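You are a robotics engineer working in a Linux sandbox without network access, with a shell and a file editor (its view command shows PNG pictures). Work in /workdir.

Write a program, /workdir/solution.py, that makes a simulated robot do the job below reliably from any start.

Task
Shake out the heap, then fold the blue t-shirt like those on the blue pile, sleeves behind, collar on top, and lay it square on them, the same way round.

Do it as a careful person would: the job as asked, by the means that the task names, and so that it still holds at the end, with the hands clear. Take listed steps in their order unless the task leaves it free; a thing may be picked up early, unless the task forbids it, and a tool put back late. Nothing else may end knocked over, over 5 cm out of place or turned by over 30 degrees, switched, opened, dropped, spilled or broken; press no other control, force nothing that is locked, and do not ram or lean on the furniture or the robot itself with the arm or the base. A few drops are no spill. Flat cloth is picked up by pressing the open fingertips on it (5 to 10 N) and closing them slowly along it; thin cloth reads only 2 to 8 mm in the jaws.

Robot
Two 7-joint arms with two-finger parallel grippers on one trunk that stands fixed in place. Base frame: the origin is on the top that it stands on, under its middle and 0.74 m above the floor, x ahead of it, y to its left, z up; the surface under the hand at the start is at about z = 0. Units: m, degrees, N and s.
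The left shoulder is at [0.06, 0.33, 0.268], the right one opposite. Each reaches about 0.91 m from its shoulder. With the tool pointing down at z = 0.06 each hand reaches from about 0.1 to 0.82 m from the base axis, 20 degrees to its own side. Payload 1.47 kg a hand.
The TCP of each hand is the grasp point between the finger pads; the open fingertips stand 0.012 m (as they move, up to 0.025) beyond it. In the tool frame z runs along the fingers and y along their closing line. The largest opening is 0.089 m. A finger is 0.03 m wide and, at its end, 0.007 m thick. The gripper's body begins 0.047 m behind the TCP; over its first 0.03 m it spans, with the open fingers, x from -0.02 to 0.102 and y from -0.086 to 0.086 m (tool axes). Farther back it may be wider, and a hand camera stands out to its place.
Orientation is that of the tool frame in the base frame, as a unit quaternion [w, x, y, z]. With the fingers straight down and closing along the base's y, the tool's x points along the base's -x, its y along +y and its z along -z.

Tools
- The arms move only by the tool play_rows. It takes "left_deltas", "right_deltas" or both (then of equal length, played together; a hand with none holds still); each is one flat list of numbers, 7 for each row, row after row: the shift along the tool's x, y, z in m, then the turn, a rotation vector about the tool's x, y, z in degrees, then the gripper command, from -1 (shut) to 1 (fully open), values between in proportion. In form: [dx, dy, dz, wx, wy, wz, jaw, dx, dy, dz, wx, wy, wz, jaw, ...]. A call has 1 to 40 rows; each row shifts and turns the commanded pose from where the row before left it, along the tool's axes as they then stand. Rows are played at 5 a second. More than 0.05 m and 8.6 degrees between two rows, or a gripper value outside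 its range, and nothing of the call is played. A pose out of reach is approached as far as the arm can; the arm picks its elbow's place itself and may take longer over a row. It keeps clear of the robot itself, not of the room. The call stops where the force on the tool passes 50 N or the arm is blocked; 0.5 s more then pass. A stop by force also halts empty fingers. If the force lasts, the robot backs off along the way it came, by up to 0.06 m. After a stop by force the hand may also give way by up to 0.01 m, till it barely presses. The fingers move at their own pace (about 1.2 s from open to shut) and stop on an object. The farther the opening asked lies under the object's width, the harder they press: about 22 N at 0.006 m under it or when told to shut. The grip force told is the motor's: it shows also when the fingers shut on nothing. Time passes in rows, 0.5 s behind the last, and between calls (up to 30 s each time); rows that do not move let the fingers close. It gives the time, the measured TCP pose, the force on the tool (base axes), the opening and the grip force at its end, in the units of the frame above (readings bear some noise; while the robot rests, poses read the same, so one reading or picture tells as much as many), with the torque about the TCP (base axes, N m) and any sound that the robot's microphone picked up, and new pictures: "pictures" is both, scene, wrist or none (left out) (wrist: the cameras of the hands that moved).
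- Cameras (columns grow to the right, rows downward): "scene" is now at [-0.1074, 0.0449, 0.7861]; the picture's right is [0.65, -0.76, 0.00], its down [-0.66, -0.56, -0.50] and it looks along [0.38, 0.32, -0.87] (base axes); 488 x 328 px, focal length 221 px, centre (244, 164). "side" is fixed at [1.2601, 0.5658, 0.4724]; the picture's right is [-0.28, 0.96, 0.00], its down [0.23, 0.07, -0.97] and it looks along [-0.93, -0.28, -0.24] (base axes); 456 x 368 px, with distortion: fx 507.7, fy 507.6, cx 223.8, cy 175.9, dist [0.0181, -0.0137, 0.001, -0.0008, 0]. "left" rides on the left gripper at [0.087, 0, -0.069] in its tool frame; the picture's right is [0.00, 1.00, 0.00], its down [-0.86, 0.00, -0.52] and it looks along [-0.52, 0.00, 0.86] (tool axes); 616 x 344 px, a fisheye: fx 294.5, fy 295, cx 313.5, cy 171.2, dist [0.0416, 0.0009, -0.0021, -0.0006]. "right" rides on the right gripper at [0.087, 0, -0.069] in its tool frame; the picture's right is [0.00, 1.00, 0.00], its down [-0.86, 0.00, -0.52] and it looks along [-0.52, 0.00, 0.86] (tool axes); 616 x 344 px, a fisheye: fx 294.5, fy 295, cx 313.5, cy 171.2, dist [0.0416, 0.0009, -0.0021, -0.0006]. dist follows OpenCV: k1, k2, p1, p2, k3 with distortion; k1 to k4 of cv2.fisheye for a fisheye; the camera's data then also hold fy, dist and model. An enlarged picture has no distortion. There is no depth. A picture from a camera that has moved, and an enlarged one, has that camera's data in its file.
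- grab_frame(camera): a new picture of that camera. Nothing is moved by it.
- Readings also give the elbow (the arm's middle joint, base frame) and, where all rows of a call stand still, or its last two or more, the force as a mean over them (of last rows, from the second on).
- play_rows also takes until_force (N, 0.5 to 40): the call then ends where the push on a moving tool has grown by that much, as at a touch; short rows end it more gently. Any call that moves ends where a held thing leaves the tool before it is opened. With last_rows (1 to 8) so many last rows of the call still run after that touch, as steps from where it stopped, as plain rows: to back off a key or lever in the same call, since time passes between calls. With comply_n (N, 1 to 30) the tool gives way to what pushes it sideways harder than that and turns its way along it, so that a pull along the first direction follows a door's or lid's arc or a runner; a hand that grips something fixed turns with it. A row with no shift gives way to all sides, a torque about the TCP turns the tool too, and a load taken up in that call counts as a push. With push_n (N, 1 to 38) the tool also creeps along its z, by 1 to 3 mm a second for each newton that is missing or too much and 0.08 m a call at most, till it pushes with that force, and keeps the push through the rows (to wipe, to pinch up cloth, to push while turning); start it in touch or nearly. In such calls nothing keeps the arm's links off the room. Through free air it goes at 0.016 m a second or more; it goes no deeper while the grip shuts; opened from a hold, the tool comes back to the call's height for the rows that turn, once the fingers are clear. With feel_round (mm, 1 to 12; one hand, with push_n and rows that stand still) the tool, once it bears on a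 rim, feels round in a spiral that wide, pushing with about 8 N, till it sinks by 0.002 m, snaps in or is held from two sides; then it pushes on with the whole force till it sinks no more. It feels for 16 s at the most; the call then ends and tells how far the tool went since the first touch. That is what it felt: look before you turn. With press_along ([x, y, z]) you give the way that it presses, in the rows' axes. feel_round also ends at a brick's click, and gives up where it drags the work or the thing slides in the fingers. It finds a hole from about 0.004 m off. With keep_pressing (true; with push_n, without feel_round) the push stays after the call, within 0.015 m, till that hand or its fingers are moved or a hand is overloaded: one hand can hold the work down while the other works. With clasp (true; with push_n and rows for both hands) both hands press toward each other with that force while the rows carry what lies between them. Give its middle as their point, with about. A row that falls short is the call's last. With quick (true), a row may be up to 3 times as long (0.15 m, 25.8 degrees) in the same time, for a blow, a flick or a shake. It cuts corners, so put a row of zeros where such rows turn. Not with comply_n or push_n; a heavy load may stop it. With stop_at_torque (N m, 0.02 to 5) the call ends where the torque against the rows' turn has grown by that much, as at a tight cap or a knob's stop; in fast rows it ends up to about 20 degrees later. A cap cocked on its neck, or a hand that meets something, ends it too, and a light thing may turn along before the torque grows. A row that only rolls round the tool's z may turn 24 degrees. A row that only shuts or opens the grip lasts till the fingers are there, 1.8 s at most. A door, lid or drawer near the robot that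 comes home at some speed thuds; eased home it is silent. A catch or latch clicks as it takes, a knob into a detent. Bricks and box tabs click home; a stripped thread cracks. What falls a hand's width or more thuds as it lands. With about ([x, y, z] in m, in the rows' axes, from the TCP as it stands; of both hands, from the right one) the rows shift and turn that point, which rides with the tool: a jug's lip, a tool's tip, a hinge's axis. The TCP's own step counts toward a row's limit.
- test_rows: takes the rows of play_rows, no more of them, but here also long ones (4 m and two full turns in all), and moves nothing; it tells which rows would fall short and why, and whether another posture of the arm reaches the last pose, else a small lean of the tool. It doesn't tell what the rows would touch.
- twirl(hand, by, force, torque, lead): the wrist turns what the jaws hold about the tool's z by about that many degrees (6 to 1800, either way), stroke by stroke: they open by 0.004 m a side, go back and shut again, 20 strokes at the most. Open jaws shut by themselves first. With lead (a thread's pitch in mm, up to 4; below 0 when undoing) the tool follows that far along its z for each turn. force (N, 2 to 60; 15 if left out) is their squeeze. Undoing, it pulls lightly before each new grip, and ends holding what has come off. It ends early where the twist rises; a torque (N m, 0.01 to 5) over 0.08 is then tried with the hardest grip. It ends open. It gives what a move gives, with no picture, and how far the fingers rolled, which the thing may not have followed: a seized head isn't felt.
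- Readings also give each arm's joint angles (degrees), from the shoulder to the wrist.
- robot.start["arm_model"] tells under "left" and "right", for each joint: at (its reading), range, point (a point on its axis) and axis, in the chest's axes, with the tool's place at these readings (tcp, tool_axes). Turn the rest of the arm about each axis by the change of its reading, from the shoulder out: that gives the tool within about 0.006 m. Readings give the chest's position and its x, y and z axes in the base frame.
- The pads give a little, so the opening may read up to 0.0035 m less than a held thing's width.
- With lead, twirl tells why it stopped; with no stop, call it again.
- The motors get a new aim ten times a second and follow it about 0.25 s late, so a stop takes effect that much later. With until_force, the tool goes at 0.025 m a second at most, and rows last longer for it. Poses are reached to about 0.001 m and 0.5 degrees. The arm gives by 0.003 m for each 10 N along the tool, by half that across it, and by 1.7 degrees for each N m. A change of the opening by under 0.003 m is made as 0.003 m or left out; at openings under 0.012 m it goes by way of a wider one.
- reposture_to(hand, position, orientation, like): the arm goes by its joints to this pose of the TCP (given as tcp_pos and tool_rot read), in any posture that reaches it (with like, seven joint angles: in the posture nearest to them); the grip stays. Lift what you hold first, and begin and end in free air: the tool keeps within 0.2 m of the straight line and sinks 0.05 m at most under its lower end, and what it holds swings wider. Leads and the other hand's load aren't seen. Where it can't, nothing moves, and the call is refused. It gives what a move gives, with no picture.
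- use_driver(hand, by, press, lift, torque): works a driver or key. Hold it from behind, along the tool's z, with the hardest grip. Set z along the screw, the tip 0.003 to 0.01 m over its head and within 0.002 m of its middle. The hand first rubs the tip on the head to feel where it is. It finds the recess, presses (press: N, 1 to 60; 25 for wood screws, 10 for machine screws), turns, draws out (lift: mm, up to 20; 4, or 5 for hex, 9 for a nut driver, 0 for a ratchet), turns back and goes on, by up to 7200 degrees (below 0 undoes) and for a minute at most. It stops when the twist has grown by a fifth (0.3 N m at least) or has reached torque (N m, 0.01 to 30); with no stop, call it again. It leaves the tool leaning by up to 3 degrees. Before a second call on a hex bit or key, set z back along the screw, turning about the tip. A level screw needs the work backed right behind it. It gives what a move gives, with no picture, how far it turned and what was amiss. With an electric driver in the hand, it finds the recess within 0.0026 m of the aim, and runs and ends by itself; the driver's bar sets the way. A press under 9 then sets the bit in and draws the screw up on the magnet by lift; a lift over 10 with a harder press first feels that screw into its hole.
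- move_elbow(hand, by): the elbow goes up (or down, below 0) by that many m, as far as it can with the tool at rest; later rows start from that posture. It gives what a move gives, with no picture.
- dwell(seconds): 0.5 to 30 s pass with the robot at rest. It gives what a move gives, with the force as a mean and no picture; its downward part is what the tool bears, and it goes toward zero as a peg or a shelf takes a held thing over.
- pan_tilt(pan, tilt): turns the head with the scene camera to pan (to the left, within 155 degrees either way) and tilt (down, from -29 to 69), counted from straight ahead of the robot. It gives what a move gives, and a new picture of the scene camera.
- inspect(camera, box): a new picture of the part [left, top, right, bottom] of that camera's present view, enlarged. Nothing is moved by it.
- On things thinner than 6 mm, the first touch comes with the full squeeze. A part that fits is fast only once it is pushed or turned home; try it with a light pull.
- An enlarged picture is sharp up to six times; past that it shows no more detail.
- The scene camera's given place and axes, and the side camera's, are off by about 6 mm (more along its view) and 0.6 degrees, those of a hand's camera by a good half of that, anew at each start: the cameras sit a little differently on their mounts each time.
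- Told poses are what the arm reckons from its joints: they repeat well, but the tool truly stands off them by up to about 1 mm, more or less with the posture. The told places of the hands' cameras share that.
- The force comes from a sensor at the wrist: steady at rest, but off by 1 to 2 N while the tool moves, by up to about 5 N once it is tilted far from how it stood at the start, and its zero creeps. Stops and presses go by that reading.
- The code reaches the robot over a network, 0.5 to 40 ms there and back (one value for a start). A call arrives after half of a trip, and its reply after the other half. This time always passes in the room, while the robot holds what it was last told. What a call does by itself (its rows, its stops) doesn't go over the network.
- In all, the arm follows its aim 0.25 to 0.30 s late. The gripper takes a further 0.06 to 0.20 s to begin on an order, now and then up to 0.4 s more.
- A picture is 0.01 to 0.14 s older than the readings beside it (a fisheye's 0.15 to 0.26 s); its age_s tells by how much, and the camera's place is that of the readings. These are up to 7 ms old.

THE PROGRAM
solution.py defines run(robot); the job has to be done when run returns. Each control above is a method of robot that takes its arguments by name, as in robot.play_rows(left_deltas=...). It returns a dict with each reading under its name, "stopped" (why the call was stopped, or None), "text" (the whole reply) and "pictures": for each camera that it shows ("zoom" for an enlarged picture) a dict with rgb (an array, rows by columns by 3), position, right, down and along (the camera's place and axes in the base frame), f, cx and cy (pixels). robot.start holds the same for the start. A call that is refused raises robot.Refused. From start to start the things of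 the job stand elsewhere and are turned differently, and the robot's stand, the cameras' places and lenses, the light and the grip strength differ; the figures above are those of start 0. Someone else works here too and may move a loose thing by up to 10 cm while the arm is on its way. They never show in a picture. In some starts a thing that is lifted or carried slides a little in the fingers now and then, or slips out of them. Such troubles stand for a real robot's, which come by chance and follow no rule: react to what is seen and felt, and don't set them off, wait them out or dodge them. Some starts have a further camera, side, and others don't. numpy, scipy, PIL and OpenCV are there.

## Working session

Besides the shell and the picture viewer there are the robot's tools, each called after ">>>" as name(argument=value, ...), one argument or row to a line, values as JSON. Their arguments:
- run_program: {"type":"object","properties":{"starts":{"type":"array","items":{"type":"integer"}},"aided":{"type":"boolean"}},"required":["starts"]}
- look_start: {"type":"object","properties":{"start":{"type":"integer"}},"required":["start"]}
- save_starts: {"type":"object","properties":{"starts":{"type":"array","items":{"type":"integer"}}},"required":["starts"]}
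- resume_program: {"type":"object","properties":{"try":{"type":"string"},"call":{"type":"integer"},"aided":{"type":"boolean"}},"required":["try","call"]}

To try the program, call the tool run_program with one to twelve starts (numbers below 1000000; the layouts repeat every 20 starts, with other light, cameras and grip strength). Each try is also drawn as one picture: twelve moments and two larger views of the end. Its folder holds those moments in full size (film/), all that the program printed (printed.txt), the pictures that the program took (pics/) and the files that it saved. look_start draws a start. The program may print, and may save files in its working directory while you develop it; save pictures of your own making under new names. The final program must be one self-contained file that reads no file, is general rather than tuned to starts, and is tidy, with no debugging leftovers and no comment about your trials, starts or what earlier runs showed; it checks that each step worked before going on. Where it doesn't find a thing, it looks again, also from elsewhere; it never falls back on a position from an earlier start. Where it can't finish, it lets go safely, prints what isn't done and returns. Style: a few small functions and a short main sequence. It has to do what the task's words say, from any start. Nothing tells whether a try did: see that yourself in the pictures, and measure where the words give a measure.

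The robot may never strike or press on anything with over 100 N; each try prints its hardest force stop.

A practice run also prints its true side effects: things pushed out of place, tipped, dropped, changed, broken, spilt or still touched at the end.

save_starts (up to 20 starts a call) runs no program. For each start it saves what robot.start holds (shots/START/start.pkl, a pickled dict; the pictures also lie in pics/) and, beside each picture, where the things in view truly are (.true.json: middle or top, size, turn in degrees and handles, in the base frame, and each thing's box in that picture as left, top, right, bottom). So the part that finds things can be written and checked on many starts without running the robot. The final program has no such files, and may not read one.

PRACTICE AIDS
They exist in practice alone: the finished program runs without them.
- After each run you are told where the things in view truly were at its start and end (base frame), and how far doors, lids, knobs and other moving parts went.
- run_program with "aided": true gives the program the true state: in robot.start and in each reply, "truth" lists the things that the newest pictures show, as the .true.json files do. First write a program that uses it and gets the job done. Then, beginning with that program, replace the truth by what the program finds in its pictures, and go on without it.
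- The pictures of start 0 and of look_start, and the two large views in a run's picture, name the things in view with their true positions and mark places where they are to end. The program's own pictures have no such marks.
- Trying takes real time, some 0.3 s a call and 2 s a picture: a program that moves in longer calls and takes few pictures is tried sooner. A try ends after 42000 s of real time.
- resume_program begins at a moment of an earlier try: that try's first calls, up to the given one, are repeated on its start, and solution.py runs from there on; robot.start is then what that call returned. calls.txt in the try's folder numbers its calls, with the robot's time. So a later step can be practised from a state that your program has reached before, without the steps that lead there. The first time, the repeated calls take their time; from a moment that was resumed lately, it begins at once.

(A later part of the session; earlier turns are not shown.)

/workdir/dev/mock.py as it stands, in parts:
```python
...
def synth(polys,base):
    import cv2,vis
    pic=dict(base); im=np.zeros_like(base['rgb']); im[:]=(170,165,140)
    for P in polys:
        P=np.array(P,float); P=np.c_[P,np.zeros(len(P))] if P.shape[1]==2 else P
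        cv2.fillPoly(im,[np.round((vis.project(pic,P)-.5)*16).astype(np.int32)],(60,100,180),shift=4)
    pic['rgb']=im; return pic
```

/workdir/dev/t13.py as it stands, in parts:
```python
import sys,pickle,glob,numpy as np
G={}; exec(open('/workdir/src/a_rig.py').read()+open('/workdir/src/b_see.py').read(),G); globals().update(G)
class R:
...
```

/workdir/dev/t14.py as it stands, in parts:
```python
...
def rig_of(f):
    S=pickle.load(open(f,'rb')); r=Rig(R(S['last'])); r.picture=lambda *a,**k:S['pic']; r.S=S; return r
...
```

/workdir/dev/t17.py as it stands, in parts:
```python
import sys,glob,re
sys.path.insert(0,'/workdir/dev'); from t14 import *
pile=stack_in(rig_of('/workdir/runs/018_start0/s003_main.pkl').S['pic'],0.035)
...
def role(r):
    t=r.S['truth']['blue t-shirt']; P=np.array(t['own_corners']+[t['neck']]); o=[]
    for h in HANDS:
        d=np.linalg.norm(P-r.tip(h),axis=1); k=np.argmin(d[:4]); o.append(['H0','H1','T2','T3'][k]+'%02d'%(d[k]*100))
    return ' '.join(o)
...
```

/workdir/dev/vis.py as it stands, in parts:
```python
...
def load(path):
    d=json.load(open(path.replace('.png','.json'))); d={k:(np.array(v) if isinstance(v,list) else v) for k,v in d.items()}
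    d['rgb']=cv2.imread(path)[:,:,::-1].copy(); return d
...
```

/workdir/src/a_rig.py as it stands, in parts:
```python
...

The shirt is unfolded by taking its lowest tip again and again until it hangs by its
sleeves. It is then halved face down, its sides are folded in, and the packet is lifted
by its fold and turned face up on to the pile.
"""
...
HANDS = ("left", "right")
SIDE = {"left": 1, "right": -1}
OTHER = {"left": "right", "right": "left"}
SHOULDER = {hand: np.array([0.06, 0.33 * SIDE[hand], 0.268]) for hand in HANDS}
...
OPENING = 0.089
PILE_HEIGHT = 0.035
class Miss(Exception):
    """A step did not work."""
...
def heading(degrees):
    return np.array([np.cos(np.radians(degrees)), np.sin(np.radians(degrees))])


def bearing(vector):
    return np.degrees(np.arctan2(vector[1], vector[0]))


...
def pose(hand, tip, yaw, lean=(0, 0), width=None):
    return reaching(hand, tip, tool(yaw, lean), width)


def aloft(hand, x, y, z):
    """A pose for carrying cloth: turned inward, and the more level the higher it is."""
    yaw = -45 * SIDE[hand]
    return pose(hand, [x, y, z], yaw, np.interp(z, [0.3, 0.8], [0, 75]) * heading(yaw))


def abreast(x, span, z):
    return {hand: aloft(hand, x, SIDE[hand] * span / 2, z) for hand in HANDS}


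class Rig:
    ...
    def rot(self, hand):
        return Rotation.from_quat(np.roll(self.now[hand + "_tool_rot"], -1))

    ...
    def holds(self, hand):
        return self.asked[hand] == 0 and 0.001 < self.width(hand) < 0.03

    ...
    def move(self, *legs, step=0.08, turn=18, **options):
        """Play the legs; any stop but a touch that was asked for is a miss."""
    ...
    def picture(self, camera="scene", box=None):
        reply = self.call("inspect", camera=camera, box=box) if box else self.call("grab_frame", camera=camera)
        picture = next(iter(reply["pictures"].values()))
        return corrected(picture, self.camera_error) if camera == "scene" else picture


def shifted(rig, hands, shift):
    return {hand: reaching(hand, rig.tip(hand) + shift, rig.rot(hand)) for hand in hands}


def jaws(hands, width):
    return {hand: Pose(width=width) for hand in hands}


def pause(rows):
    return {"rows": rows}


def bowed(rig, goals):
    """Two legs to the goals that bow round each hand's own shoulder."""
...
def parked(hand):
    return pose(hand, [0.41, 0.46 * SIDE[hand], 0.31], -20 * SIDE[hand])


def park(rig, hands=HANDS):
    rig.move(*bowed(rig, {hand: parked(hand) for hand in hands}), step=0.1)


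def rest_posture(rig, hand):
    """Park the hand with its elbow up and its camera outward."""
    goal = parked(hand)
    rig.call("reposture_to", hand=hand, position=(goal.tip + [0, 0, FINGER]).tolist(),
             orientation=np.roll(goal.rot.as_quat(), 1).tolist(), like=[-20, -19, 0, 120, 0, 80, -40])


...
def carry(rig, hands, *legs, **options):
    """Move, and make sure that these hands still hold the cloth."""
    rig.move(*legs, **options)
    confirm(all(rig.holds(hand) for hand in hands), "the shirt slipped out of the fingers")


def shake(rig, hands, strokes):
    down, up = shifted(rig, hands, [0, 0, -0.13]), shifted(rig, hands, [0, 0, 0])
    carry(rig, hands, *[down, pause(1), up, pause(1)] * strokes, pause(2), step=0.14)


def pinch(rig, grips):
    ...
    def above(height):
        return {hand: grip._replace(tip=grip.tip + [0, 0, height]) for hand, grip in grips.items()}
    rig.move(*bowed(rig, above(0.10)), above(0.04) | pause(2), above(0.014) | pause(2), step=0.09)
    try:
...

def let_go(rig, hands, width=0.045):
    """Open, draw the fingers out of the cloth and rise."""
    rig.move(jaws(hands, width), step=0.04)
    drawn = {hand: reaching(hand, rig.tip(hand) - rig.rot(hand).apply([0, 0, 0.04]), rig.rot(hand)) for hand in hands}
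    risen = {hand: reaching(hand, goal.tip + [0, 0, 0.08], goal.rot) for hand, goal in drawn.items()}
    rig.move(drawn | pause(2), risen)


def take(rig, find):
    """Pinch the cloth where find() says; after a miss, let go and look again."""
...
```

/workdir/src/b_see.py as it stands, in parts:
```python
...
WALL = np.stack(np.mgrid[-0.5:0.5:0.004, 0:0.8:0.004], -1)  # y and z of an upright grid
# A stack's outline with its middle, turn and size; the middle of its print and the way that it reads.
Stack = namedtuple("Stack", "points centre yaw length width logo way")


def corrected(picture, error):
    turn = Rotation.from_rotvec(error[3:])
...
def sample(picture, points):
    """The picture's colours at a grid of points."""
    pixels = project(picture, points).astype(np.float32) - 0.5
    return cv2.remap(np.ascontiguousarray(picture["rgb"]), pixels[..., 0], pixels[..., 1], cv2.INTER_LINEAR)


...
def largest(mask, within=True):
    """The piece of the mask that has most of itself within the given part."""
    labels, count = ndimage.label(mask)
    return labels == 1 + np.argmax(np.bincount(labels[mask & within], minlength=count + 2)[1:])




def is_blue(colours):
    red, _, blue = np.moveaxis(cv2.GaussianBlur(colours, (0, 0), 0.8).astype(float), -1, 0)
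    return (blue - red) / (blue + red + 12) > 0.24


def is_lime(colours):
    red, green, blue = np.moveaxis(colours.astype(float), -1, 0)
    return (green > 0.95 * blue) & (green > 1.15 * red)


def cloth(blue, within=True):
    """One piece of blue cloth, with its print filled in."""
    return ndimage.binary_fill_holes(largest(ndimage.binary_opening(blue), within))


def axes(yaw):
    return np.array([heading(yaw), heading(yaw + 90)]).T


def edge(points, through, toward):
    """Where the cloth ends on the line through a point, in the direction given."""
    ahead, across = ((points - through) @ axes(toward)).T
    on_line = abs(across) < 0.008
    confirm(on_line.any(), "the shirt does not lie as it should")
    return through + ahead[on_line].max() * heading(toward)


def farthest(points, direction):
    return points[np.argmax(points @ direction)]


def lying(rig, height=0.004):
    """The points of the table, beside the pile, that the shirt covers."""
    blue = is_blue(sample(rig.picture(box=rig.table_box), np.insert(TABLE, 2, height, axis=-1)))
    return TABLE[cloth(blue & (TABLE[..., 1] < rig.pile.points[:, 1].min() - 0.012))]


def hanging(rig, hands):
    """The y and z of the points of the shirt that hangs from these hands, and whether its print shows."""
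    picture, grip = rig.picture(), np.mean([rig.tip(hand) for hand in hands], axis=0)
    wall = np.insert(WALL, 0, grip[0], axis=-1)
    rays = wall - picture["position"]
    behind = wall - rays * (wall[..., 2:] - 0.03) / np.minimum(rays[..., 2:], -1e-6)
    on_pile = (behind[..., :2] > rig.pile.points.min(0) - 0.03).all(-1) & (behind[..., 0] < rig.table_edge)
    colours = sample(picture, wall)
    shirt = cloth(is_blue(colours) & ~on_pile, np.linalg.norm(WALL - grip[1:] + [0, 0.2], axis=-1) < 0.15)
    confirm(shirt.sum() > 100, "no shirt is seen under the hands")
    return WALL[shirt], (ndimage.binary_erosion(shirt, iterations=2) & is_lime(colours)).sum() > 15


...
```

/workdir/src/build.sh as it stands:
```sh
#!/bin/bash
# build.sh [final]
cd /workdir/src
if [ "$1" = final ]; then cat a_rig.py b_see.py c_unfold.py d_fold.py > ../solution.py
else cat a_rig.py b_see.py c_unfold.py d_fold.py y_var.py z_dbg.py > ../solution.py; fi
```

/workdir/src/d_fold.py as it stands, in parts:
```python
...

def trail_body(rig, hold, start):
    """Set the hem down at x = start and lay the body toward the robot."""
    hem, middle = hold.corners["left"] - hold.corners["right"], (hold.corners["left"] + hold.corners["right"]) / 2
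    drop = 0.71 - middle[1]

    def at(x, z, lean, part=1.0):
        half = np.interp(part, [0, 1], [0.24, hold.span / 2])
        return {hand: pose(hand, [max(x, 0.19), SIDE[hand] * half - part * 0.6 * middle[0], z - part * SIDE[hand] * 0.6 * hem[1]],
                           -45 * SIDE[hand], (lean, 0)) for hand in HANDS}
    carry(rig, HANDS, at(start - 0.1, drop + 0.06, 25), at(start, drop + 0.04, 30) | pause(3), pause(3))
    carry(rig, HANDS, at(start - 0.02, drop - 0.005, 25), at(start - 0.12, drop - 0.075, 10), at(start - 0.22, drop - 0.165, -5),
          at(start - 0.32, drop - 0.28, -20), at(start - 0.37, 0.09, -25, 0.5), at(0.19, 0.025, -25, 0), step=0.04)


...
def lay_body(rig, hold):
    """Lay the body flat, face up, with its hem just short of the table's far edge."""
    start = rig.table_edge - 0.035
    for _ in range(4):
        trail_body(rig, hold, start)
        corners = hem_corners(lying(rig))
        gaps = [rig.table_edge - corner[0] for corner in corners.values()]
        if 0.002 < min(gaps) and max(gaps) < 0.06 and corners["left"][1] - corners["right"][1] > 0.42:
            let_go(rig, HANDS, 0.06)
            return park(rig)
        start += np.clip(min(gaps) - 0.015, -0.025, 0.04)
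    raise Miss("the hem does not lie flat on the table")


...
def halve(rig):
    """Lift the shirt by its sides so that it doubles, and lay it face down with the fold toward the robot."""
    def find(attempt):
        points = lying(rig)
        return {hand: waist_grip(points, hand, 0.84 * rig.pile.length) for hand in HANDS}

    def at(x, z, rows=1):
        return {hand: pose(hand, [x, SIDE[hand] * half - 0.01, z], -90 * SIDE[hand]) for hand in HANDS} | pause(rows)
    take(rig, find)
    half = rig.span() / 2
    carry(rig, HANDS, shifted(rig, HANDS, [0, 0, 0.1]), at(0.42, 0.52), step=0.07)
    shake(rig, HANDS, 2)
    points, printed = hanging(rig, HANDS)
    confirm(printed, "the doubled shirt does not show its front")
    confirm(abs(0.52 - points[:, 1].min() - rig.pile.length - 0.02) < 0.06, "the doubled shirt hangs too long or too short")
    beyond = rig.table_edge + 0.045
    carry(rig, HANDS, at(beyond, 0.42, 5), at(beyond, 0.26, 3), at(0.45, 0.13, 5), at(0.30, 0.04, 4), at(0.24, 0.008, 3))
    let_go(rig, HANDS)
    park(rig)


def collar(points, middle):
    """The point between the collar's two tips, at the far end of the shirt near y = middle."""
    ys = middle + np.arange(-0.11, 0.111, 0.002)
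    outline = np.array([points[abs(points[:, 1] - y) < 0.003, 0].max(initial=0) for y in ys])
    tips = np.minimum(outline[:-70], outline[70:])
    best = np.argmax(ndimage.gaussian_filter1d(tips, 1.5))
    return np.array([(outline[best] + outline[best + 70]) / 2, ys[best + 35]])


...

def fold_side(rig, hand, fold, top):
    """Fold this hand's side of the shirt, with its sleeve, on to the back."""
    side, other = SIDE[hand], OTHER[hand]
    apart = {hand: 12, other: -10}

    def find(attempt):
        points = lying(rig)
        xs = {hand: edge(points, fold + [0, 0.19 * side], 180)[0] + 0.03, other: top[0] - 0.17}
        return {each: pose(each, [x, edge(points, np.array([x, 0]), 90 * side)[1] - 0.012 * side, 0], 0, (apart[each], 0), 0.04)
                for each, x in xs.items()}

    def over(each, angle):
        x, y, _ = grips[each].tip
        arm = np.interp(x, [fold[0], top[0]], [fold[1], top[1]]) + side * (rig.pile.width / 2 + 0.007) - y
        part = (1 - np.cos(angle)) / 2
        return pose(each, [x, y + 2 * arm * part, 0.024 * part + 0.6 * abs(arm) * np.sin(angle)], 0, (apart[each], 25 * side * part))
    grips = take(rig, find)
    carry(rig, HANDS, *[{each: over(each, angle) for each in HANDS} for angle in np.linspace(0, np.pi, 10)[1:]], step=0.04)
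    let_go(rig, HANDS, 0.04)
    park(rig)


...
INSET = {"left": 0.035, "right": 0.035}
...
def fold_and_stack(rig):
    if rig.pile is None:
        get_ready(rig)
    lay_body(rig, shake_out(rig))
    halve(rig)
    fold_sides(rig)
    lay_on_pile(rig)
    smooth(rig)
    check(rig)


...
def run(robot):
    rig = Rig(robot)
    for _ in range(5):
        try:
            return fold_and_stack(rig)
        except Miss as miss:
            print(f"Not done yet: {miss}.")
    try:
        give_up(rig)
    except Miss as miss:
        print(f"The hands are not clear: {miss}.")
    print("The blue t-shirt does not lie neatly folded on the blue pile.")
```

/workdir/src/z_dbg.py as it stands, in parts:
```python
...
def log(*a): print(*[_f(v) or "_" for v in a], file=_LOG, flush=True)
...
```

View /workdir/v/a.png

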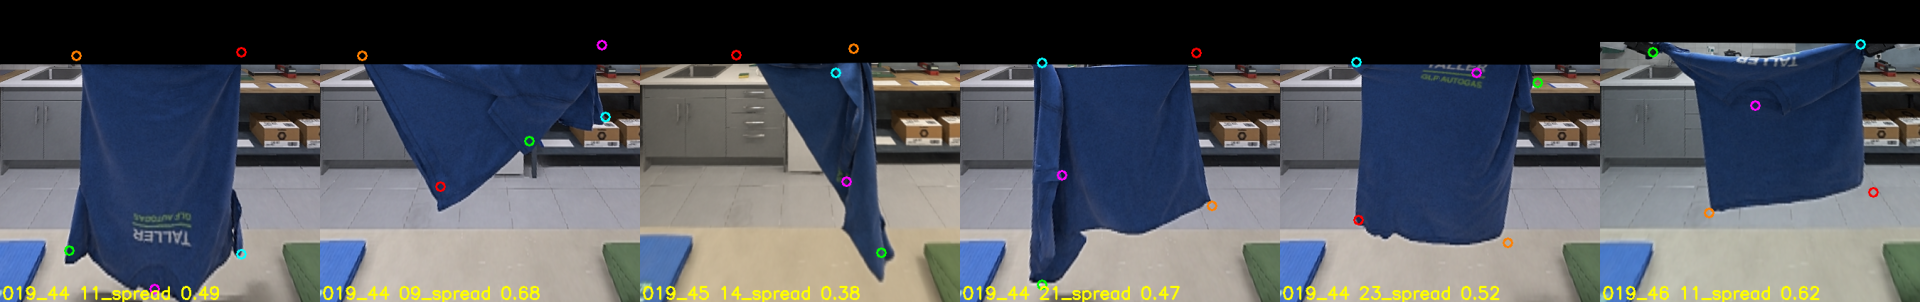

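View /workdir/v/m.png

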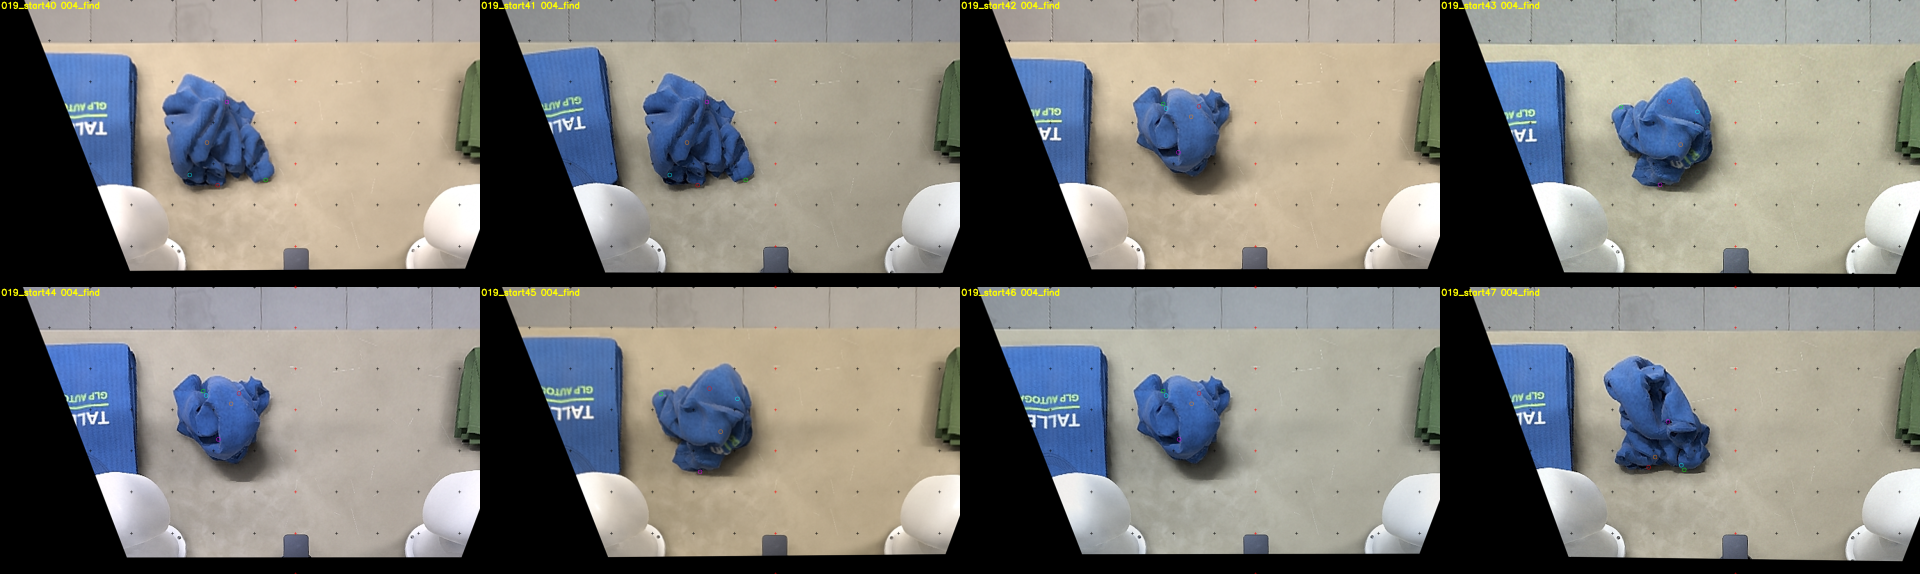

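```bash
cd /workdir; cp -r src src_019; python - <<'E'
import re
def sub(f,a,b):
    s=open(f).read(); assert s.count(a)==1,(f,a,s.count(a)); open(f,'w').write(s.replace(a,b))
A='src/a_rig.py'; B='src/b_see.py'; D='src/d_fold.py'
sub(A,'''The shirt is unfolded by taking its lowest tip again and again until it hangs by its
sleeves. It is then halved face down, its sides are folded in, and the packet is lifted
by its fold and turned face up on to the pile.''','''The shirt is unfolded by taking its lowest tips again and again until it hangs by its hem.
It is laid face down with the hem folded up, its sides are folded in, and the packet is
lifted by its fold and turned face up on to the pile.''')
sub(A,'''    down, up = shifted(rig, hands, [0, 0, -0.13]), shifted(rig, hands, [0, 0, 0])''','''    down, up = shifted(rig, hands, [0, 0, -0.12]), shifted(rig, hands, [0, 0, 0])''')
sub(A,'''        return {hand: grip._replace(tip=grip.tip + [0, 0, height]) for hand, grip in grips.items()}
    rig.move(*bowed(rig, above(0.10)), above(0.04) | pause(2), above(0.014) | pause(2), step=0.09)''',
'''        return {hand: grip._replace(tip=grip.tip + [0, 0, height + abs(grip.rot.as_matrix()[2, :2]) @ [0.013, 0.4 * grip.width]])
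                for hand, grip in grips.items()}
    rig.move(*bowed(rig, above(0.10)), above(0.04) | pause(2), above(0.012), above(0.002), step=0.09)''')
sub(A,'''def let_go(rig, hands, width=0.045):
    """Open, draw the fingers out of the cloth and rise."""''','''def let_go(rig, hands, width=0.06):
    """Open, draw the fingers out of the cloth and rise."""''')
sub(B,'''    return labels == 1 + np.argmax(np.bincount(labels[mask & within], minlength=count + 2)[1:])



''','''    return labels == 1 + np.argmax(np.bincount(labels[mask & within], minlength=count + 2)[1:])

''')
sub(B,'''Stack = namedtuple("Stack", "points centre yaw length width logo way")
''','''Stack = namedtuple("Stack", "points centre yaw length width logo way")
# The y and z, counted from the grip, of the points of the hanging shirt and of its print as far as that shows.
Hanging = namedtuple("Hanging", "points logo")
''')
sub(B,'''    """The y and z of the points of the shirt that hangs from these hands, and whether its print shows."""''','''    """See the shirt that hangs from these hands."""''')
sub(B,'''    colours = sample(picture, wall)
    shirt = cloth(is_blue(colours) & ~on_pile,''','''    blue = is_blue(sample(picture, wall))
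    shirt = cloth(blue & ~on_pile,''')
sub(B,'''    return WALL[shirt], (ndimage.binary_erosion(shirt, iterations=2) & is_lime(colours)).sum() > 15''',
'''    return Hanging(WALL[shirt] - grip[1:], WALL[ndimage.binary_erosion(shirt, iterations=3) & ~blue] - grip[1:])''')
s=open(D).read(); i=s.index('def trail_body'); j=s.index('def collar(')
s=s[:i]+s[j:]
s=s.replace('''def fold_side(rig''','''def halve(rig, seen):
    """Lay the shirt face down from its hem, collar far, and carry the hem back over it to make the pile's length."""
    def shoulders(points):
        return np.mean([edge(points, np.array([0.4, y]), 0)[0] for y in (-0.16, 0.16)])

    def hem(x, z, rows):
        return level(span, x, z, y=top[1], yaw=45) | pause(rows)
    span = 0.95 * rig.span()
    points = trail(rig, span, depth=-seen.points[:, 1].min(), slack=0.31, rest=0.29, end=shoulders, leeway=0.008)
    top = collar(points, 0)
    fold, first = top[0] - rig.pile.length - 0.005, top[0] - 0.12
    carry(rig, HANDS, hem(fold - 0.01, 0.25, 1), hem(fold + 0.12, 0.15, 4), hem(first, 0.025, 5))
    more = 2 * (fold - edge(lying(rig), np.array([0.4, top[1]]), 180)[0])
    carry(rig, HANDS, hem(first + np.clip(more, 0, 0.09), 0.012, 3))
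    let_go(rig, HANDS, 0.045)
    park(rig)


def fold_side(rig''')
s=s.replace('''    lay_body(rig, shake_out(rig))
    halve(rig)
''','''    halve(rig, shake_out(rig))
''').replace("let_go(rig, HANDS, 0.06)","let_go(rig, HANDS)").replace("for _ in range(5):\n        try:","for _ in range(6):\n        try:")
open(D,'w').write(s)
E
cat > src/c_unfold.py <<'E'


# ---------------------------------------------------------------- shaking out

def tip_grip(hand, points, toward):
    """A grip just inside the tip of the cloth that points that way."""
    confirm(len(points) > 200, "no tip of the shirt lies on the table")
    tip = farthest(points, heading(toward))
    inward = bearing(points[np.linalg.norm(points - tip, axis=1) < 0.05].mean(0) - tip)
    easy = bearing(tip - SHOULDER[hand][:2]) - 10 * SIDE[hand]
    return pose(hand, [*(tip + 0.018 * heading(inward)), 0], easy + (inward - easy + 90) % 180 - 90, width=0.055)


def take_tips(rig, **towards):
    """Each hand that is named takes the tip that points its way."""
    def find(attempt):
        points = lying(rig)
        return {hand: tip_grip(hand, points, toward) for hand, toward in towards.items()}
    take(rig, find)


def take_any(rig):
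    """Get the shirt into one hand, from the table or else from the pile, and tell which hand."""
    def find(attempt):
        points = lying(rig)
        if len(points) < 200:
            spot = rig.pile.centre + 0.06 * attempt * heading(rig.pile.yaw)
            return {"left": pose("left", [*spot, PILE_HEIGHT + 0.01], 0, width=0.06)}
        points, toward = points[points[:, 0] > 0.225], (205, 250, 160)[attempt]
        hand = "left" if len(points) and farthest(points, heading(toward))[1] > 0.24 else "right"
        return {hand: tip_grip(hand, points, toward)}

    for hand in HANDS:
        if rig.holds(hand):
            return hand
    rig.move(jaws(HANDS, 0.06), step=0.04)
    if any(np.linalg.norm(rig.tip(hand) - parked(hand).tip) > 0.02 for hand in HANDS):
        let_go(rig, HANDS)
        for hand in HANDS:
            rest_posture(rig, hand)
    return next(iter(take(rig, find)))


def lift_off(rig):
    """A leg that raises each hand that is down at the table."""
    return shifted(rig, [hand for hand in HANDS if rig.tip(hand)[2] < 0.15], [0, 0, 0.1])


def dangle(rig, hand):
    """Shake the shirt in this hand alone and tell how long it then hangs."""
    other = OTHER[hand]
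    if rig.asked[other] == 0:
        rig.move(jaws([other], 0.06), step=0.04)
    carry(rig, [hand], lift_off(rig), {hand: aloft(hand, 0.375, 0, max(0.42, rig.tip(hand)[2])), other: parked(other)},
          {hand: aloft(hand, 0.39, -0.1 * SIDE[hand], 0.835)})
    shake(rig, [hand], 2)
    return -hanging(rig, [hand]).points[:, 1].min()


def pass_to_lowest(rig, hand, length):
    """Drag the lowest tip sideways along the table and take it with the other hand."""
    path = (0.35, -0.22, length + 0.02), (0.38, 0.02, length - 0.06), (0.40, 0.31, length - 0.19), (0.40, 0.28, length - 0.32)
    carry(rig, [hand], *[{hand: aloft(hand, x, y * SIDE[hand], max(z, 0.07))} for x, y, z in path], step=0.065)
    take_tips(rig, **{OTHER[hand]: -90 * SIDE[hand]})


def spread(rig, least):
    """Draw the shirt taut between the hands, from a span that it surely has, shake it and see how it hangs."""
    carry(rig, HANDS, lift_off(rig), abreast(0.42, least, 0.8))
    carry(rig, HANDS, abreast(0.42, least + 0.24, 0.8), step=0.005, until_force=3)
    carry(rig, HANDS, abreast(0.42, 0.93 * rig.span(), 0.8))
    shake(rig, HANDS, 1)
    return hanging(rig, HANDS)


def level(span, x, z, y=0.0, tilt=0.0, yaw=-45):
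    """Both hands abreast, leant so that their wrists keep away from the shoulders."""
    lean = np.interp(x, [0.24, 0.46, 0.67], [-25, 0, 25])
    return {hand: pose(hand, [x, y + SIDE[hand] * span / 2, z + SIDE[hand] * tilt], yaw * SIDE[hand], (lean, 0)) for hand in HANDS}


def trail(rig, span, depth, slack, rest, end=lambda points: points[:, 0].max(), leeway=0.04, tilt=0.0):
    """Draw the shirt up over the table's far edge, so that it trails flat, until its end lies 0.06 inside the edge."""
    beyond, height = rig.table_edge + 0.07, depth - slack
    carry(rig, HANDS, level(span, beyond, depth + 0.04, tilt=tilt) | pause(6), level(span, beyond, height + 0.08, tilt=tilt) | pause(2))
    for _ in range(5):
        carry(rig, HANDS, level(span, 0.24, height, tilt=tilt), pause(1), level(min(span, 0.46), 0.24, rest), step=0.06)
        points = lying(rig)
        excess = end(points) - (rig.table_edge - 0.06)
        if excess < leeway:
            return points
        height += 0.7 * excess
    raise Miss("the shirt still hangs over the table's edge")


def swap_to_lowest(rig, seen):
    """Change one grip to the lowest tip and tell a span that the new grips surely have.

    Each such change turns the shirt's other face to the robot. If the print shows, the hand at the hem changes, so
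    that the shirt hangs by its top with its back to the robot. If not, the hand at the heavier top changes first.
    """
    span, lowest = rig.span(), farthest(seen.points, [0, -1])
    at_top = "left" if seen.points[abs(seen.points[:, 1] + 0.2) < 0.04, 0].sum() > 0 else "right"
    hand = OTHER[at_top] if len(seen.logo) > 90 else at_top
    trail(rig, span, depth=-lowest[1], slack=0.13, rest=0.05)
    let_go(rig, [hand])
    park(rig, [hand])
    take_tips(rig, **{hand: -15 * SIDE[at_top]})
    return max(np.linalg.norm(lowest + [SIDE[hand] * span / 2, 0]) - 0.1, 0.3)


def lower_corners(seen):
    return [farthest(seen.points, [0.6 * SIDE[hand], -1]) for hand in HANDS]


def swap_to_corners(rig, seen):
    """Change both grips to the lower corners and tell a span that they surely have."""
    left, right = lower_corners(seen)
    trail(rig, rig.span(), depth=-(left[1] + right[1]) / 2, slack=0.13, rest=0.05, tilt=0.55 * (right[1] - left[1]))
    let_go(rig, HANDS)
    park(rig)
    take_tips(rig, left=35, right=-35)
    return rig.span() - 0.02


def hangs_by_top(seen):
    """Whether the shirt ends below in a straight hem with square corners, and shows no print."""
    left, right = lower_corners(seen)
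    width = np.linalg.norm(left - right)
    along, up = ((seen.points - right) @ axes(bearing(left - right))).T
    inside = (abs(up - 0.1) < 0.1) & (abs(along - width / 2) < width / 2)
    cells = 0.2 * width / 0.004 ** 2
    return 0.345 < width < 0.47 and (up < 0.2).sum() + cells - 2 * inside.sum() < 0.27 * cells and len(seen.logo) < 90


def hangs_by_hem(seen):
    """Whether the shirt hangs at its full width with the print low down, level and in the middle."""
    if len(seen.logo) < 200:
        return False
    (y, z), spreads = np.median(seen.logo, axis=0), np.cov(seen.logo.T)
    slant = bearing([spreads[0, 0] - spreads[1, 1], 2 * spreads[0, 1]]) / 2
    return abs(y) < 0.06 and z < -0.42 and abs(slant) < 12 and np.ptp(seen.points[abs(seen.points[:, 1] + 0.25) < 0.01, 0]) > 0.39


def shake_out(rig):
    """Shake the shirt and pass it from tip to tip until it hangs open by its hem, facing the robot."""
    hand = take_any(rig)
    for _ in range(3):
        length = dangle(rig, hand)
        pass_to_lowest(rig, hand, length)
        hand = OTHER[hand]
        if length > 0.62:
            break
    seen = spread(rig, max(length - 0.1, 0.3))
    for _ in range(4):
        if hangs_by_hem(seen) or hangs_by_top(seen):
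            break
        seen = spread(rig, swap_to_lowest(rig, seen))
    if hangs_by_top(seen):
        seen = spread(rig, swap_to_corners(rig, seen))
    confirm(hangs_by_hem(seen), "the shirt does not hang open by its hem")
    return seen
E
cat > src/y_var.py <<'E'

TRACE = "dangle spread take_packet trail swap_to_lowest swap_to_corners hangs_by_hem ends_of check get_ready pinch halve fold_sides far_edge"
CAP = 175
class Done(Exception): pass
_dangle, _smooth, _check, _confirm, _get_ready, _swap = dangle, smooth, check, confirm, get_ready, swap_to_lowest
def get_ready(rig):
    v = int(rig.robot.start["left_tcp_pos"][0] * 1e4 + 0.5) % 2
    INSET["right"] = (0.035, 0.022)[v]; log("VARIANT", v); _get_ready(rig); log("PILE", *rig.pile[1:], rig.camera_error)
def dangle(rig, hand):
    if rig.now["time"] > CAP - 45: raise Done
    return _dangle(rig, hand)
def swap_to_lowest(rig, seen):
    if rig.now["time"] > CAP: raise Done
    return _swap(rig, seen)
def confirm(fact, otherwise):
    if not fact:
        who = sys._getframe(2).f_code.co_name if sys._getframe(1).f_code.co_name in ("carry", "find", "edge") else sys._getframe(1).f_code.co_name
        log("MISS", sys._getframe(1).f_code.co_name, who, otherwise, _S["rig"].now["time"], _S["rig"].width("left"), _S["rig"].width("right"))
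        if " as the pile" in otherwise: return
    _confirm(fact, otherwise)
def extra(rig):
    rig.move(*bowed(rig, {"left": pose("left", [0.37, 0.52, 0.36], 0, (22, 0), OPENING), "right": pose("right", [0.45, 0.27, 0.05], 90, (0, 72), OPENING)}), pause(1)); rig.picture("left"); rig.picture("right")
    log("TOP", str(_S["truth"].get("blue t-shirt"))[40:200])
def smooth(rig):
    extra(rig); rig.move({'right': pose('right', [0.45, 0.2, 0.05], 90, (0, 72))}); _smooth(rig)
def check(rig):
    try: _check(rig)
    except Miss: pass
    rig.move({'right': pose('right', [0.45, 0.27, 0.05], 90, (0, 72))}, pause(1)); rig.picture("right")
    log("END", str(_S["truth"].get("blue t-shirt"))[40:200])
E
cat > dev/t18.py <<'E'
import sys; sys.path.insert(0,'/workdir/dev'); from t17 import *
for f in sys.argv[1:]:
    r=rig_of(f); r.pile=pile; r.table_edge=0.6; s=hanging(r,HANDS)
    k='HEM' if hangs_by_hem(s) else 'TOP' if hangs_by_top(s) else ''
    if k or role(r).count('T')==2: print(f[5:-11].replace('_start','_'),role(r),k)
E
python dev/t18.py runs/0[01][79]_*/*spread.pkl runs/01[012]_*/*hemhold.pkl
```

```text
007_0/s007 T302 T200 TOP
007_1/s007 T303 T202 TOP
007_10/s007 T303 T201 TOP
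007_2/s006 T200 T301 TOP
007_2/s015 T202 T303 TOP
007_32/s007 T303 T201 
019_40/s011 T216 T303 TOP
019_40/s017 T201 T303 TOP
019_41/s011 T215 T301 TOP
019_41/s021 T309 T205 TOP
019_42/s011 T200 T301 TOP
019_42/s023 T300 T229 
019_43/s013 T214 T302 TOP
019_44/s011 H101 H000 HEM
019_44/s023 T303 T211 TOP
019_45/s021 T202 T302 TOP
019_46/s011 T201 T302 TOP
019_49/s016 T215 T303 TOP
019_50/s011 T213 T303 TOP
019_52/s011 T214 T302 TOP
011_0/s004_ H003 H101 TOP
```

```bash
cd /workdir; bash src/build.sh; cat > dev/t16.py <<'E'
import sys,pickle,os,glob,numpy as np,cv2
sys.path.insert(0,'/workdir/dev'); import mock, t17
os.chdir('/tmp')
G={}; exec(open('/workdir/solution.py').read(),G); S=pickle.load(open('/workdir/shots/0/start.pkl','rb'))
F=lambda p:glob.glob('/workdir/runs/'+p+'*')[0]; L=lambda p:pickle.load(open(F(p),'rb'))['pic']
PILE=np.array(eval(sys.argv[1])) if len(sys.argv)>1 else None
tri=lambda x,y:[(x,y),(0.25,y+0.2),(0.25,y-0.2)]; body=[(0.56,0.235),(0.56,-0.23),(0.2,-0.23),(0.2,0.235)]
top=lambda c,n:[(n,0.23),(c-0.25,0.23),(c-0.14,0.3),(c,0.07),(c-0.025,0),(c,-0.07),(c-0.14,-0.3),(c-0.25,-0.23),(n,-0.23)]
seq=iter(['018_start0/s002','018_start0/s005','018_start0/s003','007_start0/s001',[(0.39,0.0),(0.3,-0.25),(0.5,-0.25)],
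 tri(0.53,0.1),tri(0.53,0.1),tri(0.5,-0.05),tri(0.5,-0.05),body,body,top(0.64,0.2),top(0.6,0.2),top(0.6,0.215),
 '014_start0/s008','014_start0/s008','014_start0/s010','018_start0/s003','014_start0/s012','018_start0/s003']+['018_start0/s003']*50)
def pics(m):
    k=next(seq); return L(k) if isinstance(k,str) else mock.synth([k],L('014_start0/s006'))
hs=iter([('019_start40/s005',['right']),*[('019_start'+k,['left','right']) for k in('40/s007','40/s009',os.environ.get('TOP','40/s011'),'44/s011')]])
h0=G['hanging']
def hanging(rig,hands):
    f,hands=next(hs); r=t17.rig_of(F(f)); r.pile=t17.pile; r.table_edge=0.6; return h0(r,hands)
G['hanging']=hanging
class M(mock.Mock):
    def pan_tilt(s,pan,tilt): return s.out(pictures={'scene':L('018_start0/s001')})
    def play_rows(s,**k):
        f=sys._getframe(1); names=[]
        while f: names.append(f.f_code.co_name); f=f.f_back
        import io,contextlib; b=io.StringIO()
        if 'until_force' in k: k={**k,'left_deltas':k['left_deltas'][:7*11],'right_deltas':k['right_deltas'][:7*11]}
        with contextlib.redirect_stdout(b): o=super().play_rows(**k)
        if b.getvalue(): print([n for n in names if n not in('call','move','carry','<module>','run','fold_and_stack','play_rows')][:2],b.getvalue().strip())
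        return o
G['seen_tip']=lambda rig,p,h:rig.tip(h)
if PILE is not None:
    s0=G['stack_in']; G['stack_in']=lambda p,h:(lambda s:s._replace(centre=PILE[:2],yaw=PILE[2],points=s.points+PILE[:2]-s.centre))(s0(p,h))
def confirm(f,o):
    if not f: print('   CONFIRM FAILED',o)
G['confirm']=confirm
m=M(S,pics); G['run'](m); print(m.t,m.n); print(''.join(l[:200].rstrip()+'\n' for l in open('log.txt') if not l.startswith(('  snap','pinch','  short spread'))))
E
python dev/t16.py
```

```text
['pinch', 'take'] call 58 t=120.4 rows 14 {'gap': (0.029, 9)} {'left': [0.44, -0.29, 0.03], 'right': [0.27, -0.25, 0.03]}
['pinch', 'take'] call 59 t=121.7 rows 4 {'gap': (0.029, 0)} {'left': [0.44, -0.29, 0.03], 'right': [0.27, -0.25, 0.03]}
['fold_side', 'fold_sides'] call 60 t=124.0 rows 9 {'gap': (0.033, 0)} {'left': [0.45, -0.07, 0.05], 'right': [0.26, -0.07, 0.05]}
['pinch', 'take'] call 72 t=143.4 rows 10 {'left dq': (42.292, 5), 'left J7': (177.222, 9)} {'left': [0.24, 0.08, 0.03], 'right': [0.25, -0.14, 0.03]}
['pinch', 'take'] call 73 t=144.7 rows 4 {'left J7': (177.231, 3)} {'left': [0.24, 0.08, 0.03], 'right': [0.25, -0.14, 0.03]}
['lay_on_pile'] call 75 t=151.3 rows 17 {'gap': (0.035, 16)} {'left': [0.2, 0.63, 0.48], 'right': [0.2, 0.39, 0.47]}
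['lay_on_pile'] call 76 t=155.0 rows 16 {'gap': (0.034, 1)} {'left': [0.55, 0.62, 0.08], 'right': [0.53, 0.38, 0.07]}
175.60000000000002 88
VARIANT 0
far_edge t=11.6 w=0.089,0.089 ->0.602
get_ready t=13.6 w=0.089,0.089 ->None hand=right
PILE [0.371,0.518] -1.146 0.350 0.281 [0.394,0.518] -179.974 [0.0,0.0,0.0,0.0,0.0,0.0]
get_ready t=13.6 w=0.089,0.089 ->None v=0
dangle t=24.1 w=0.060000017499999996,0.005 ->0.759 hand=right other=left
dangle t=24.1 w=0.060000017499999996,0.005 ->0.759 hand=right
spread t=39.6 w=0.005,0.005 ->None least=0.659
hangs_by_hem t=39.6 w=0.005,0.005 ->False
trail t=45.0 w=0.005,0.005 ->None span=0.711 depth=0.390 slack=0.130 rest=0.050 leeway=0.040 tilt=0.000 beyond=0.672 height=0.260 _=0 excess=-0.018
swap_to_lowest t=52.5 w=0.005,0.005 ->0.364 span=0.711 lowest=[0.104,-0.39] at_top=right hand=right
swap_to_lowest t=52.5 w=0.005,0.005 ->0.364
spread t=60.5 w=0.005,0.005 ->None least=0.364
hangs_by_hem t=60.5 w=0.005,0.005 ->False y=-0.092 z=-0.318 spreads=[[0.001,-0.001],[-0.001,0.002]] slant=-72.854
trail t=66.5 w=0.005,0.005 ->None span=0.437 depth=0.638 slack=0.130 rest=0.050 leeway=0.040 tilt=0.000 beyond=0.672 height=0.508 _=0 excess=-0.048
swap_to_lowest t=73.6 w=0.005,0.005 ->0.572 span=0.437 lowest=[-0.008,-0.638] at_top=right hand=left
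swap_to_lowest t=73.6 w=0.005,0.005 ->0.572
spread t=81.6 w=0.005,0.005 ->None least=0.572
hangs_by_hem t=81.6 w=0.005,0.005 ->False
trail t=87.6 w=0.005,0.005 ->None span=0.630 depth=0.578 slack=0.130 rest=0.050 leeway=0.040 tilt=0.053 beyond=0.672 height=0.448 _=0 excess=0.014
swap_to_corners t=94.5 w=0.005,0.005 ->0.413 left=[0.204,-0.626] right=[-0.164,-0.53]
spread t=102.3 w=0.005,0.005 ->None least=0.413
hangs_by_hem t=102.3 w=0.005,0.005 ->True y=0.000 z=-0.494 spreads=[[0.002,0.0],[0.0,0.001]] slant=0.154
trail t=109.4 w=0.005,0.005 ->None span=0.462 depth=0.710 slack=0.310 rest=0.290 leeway=0.008 tilt=0.000 beyond=0.672 height=0.431 _=1 excess=0.004
halve t=117.1 w=0.045000002,0.045000002 ->None fold=0.243 first=0.478 more=0.058 span=0.462 top=[0.598,-0.002]
ends_of t=117.1 w=0.045000002,0.045000002 ->([0.238,-0.02],[0.613,-0.06]) inside=[0.278,-0.031] fold=[0.238,-0.02]
fold_sides t=138.9 w=0.039999981999999996,0.039999981999999996 ->None fold=[0.238,-0.02] top=[0.613,-0.06] hand=left
ends_of t=140.9 w=0.089,0.039999981999999996 ->([0.23,-0.029],[0.606,-0.057]) inside=[0.27,-0.037] fold=[0.23,-0.029]
take_packet t=144.7 w=0.005,0.005 ->(0.376,(0.108,-0.108)) packet=(0.376,-0.029)
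TOP _
check t=174.7 w=0.089,0.089 ->None beyond=[-0.003,-0.004]
END _
check t=175.6 w=0.089,0.089 ->None
wall 15.598
```

```bash
cd /workdir
cat > dev/story.py <<'E'
import sys,re
for d in sys.argv[1:]:
    out=[]
    for l in open(d+'/log.txt'):
        w=l.split(); t=re.search(r't=(\d+)',l); wd=re.search(r'w=([\d.]+),([\d.]+)',l); g=lambda k:(re.search(' '+k+r'=(\S+)',l) or [0,'?'])[1]
        ws=wd and '%d/%d'%(float(wd[1])*1000+.5,float(wd[2])*1000+.5)
        if w[0]=='dangle' and 'other=' in l: out.append(f"D{w[4][5].upper()}{w[3][3:6]}")
        elif w[0]=='pinch' and 'True' not in w[3]: out.append('X'+ws)
        elif w[0]=='trail': out.append(f"[{g('span')[1:4]} d{g('depth')[1:4]} n{g('_')} e{g('excess')}]")
        elif w[0]=='swap_to_lowest' and 'at_top' in l: out.append(f"low{g('hand')[0].upper()}{'' if g('hand')==g('at_top') else '*'}")
        elif w[0]=='swap_to_corners': out.append('corners')
        elif w[0]=='MISS': out.append(f'MISS({w[2]}:{" ".join(w[5:9])}@{w[-3][:3]})')
        elif w[0] in('STOP','flipped') or w[0]=='short' and float(w[3])>0.012: out.append(f'{w[0]}({" ".join(w[1:4])})')
        elif w[0]=='halve': out.append('HALVE@'+t[1]+' more'+g('more'))
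        elif w[0] in('fold_sides','take_packet') or w[0]=='check' and 'beyond' in l: out.append(w[0][:6].upper()+'@'+t[1]+(g('beyond') if w[0]=='check' else ''))
        elif w[0] in ('wall','ABORT'): out.append(l.strip()[:12])
    print(d.split('start')[-1],' '.join(out))
E
```

```text
(no output)
```

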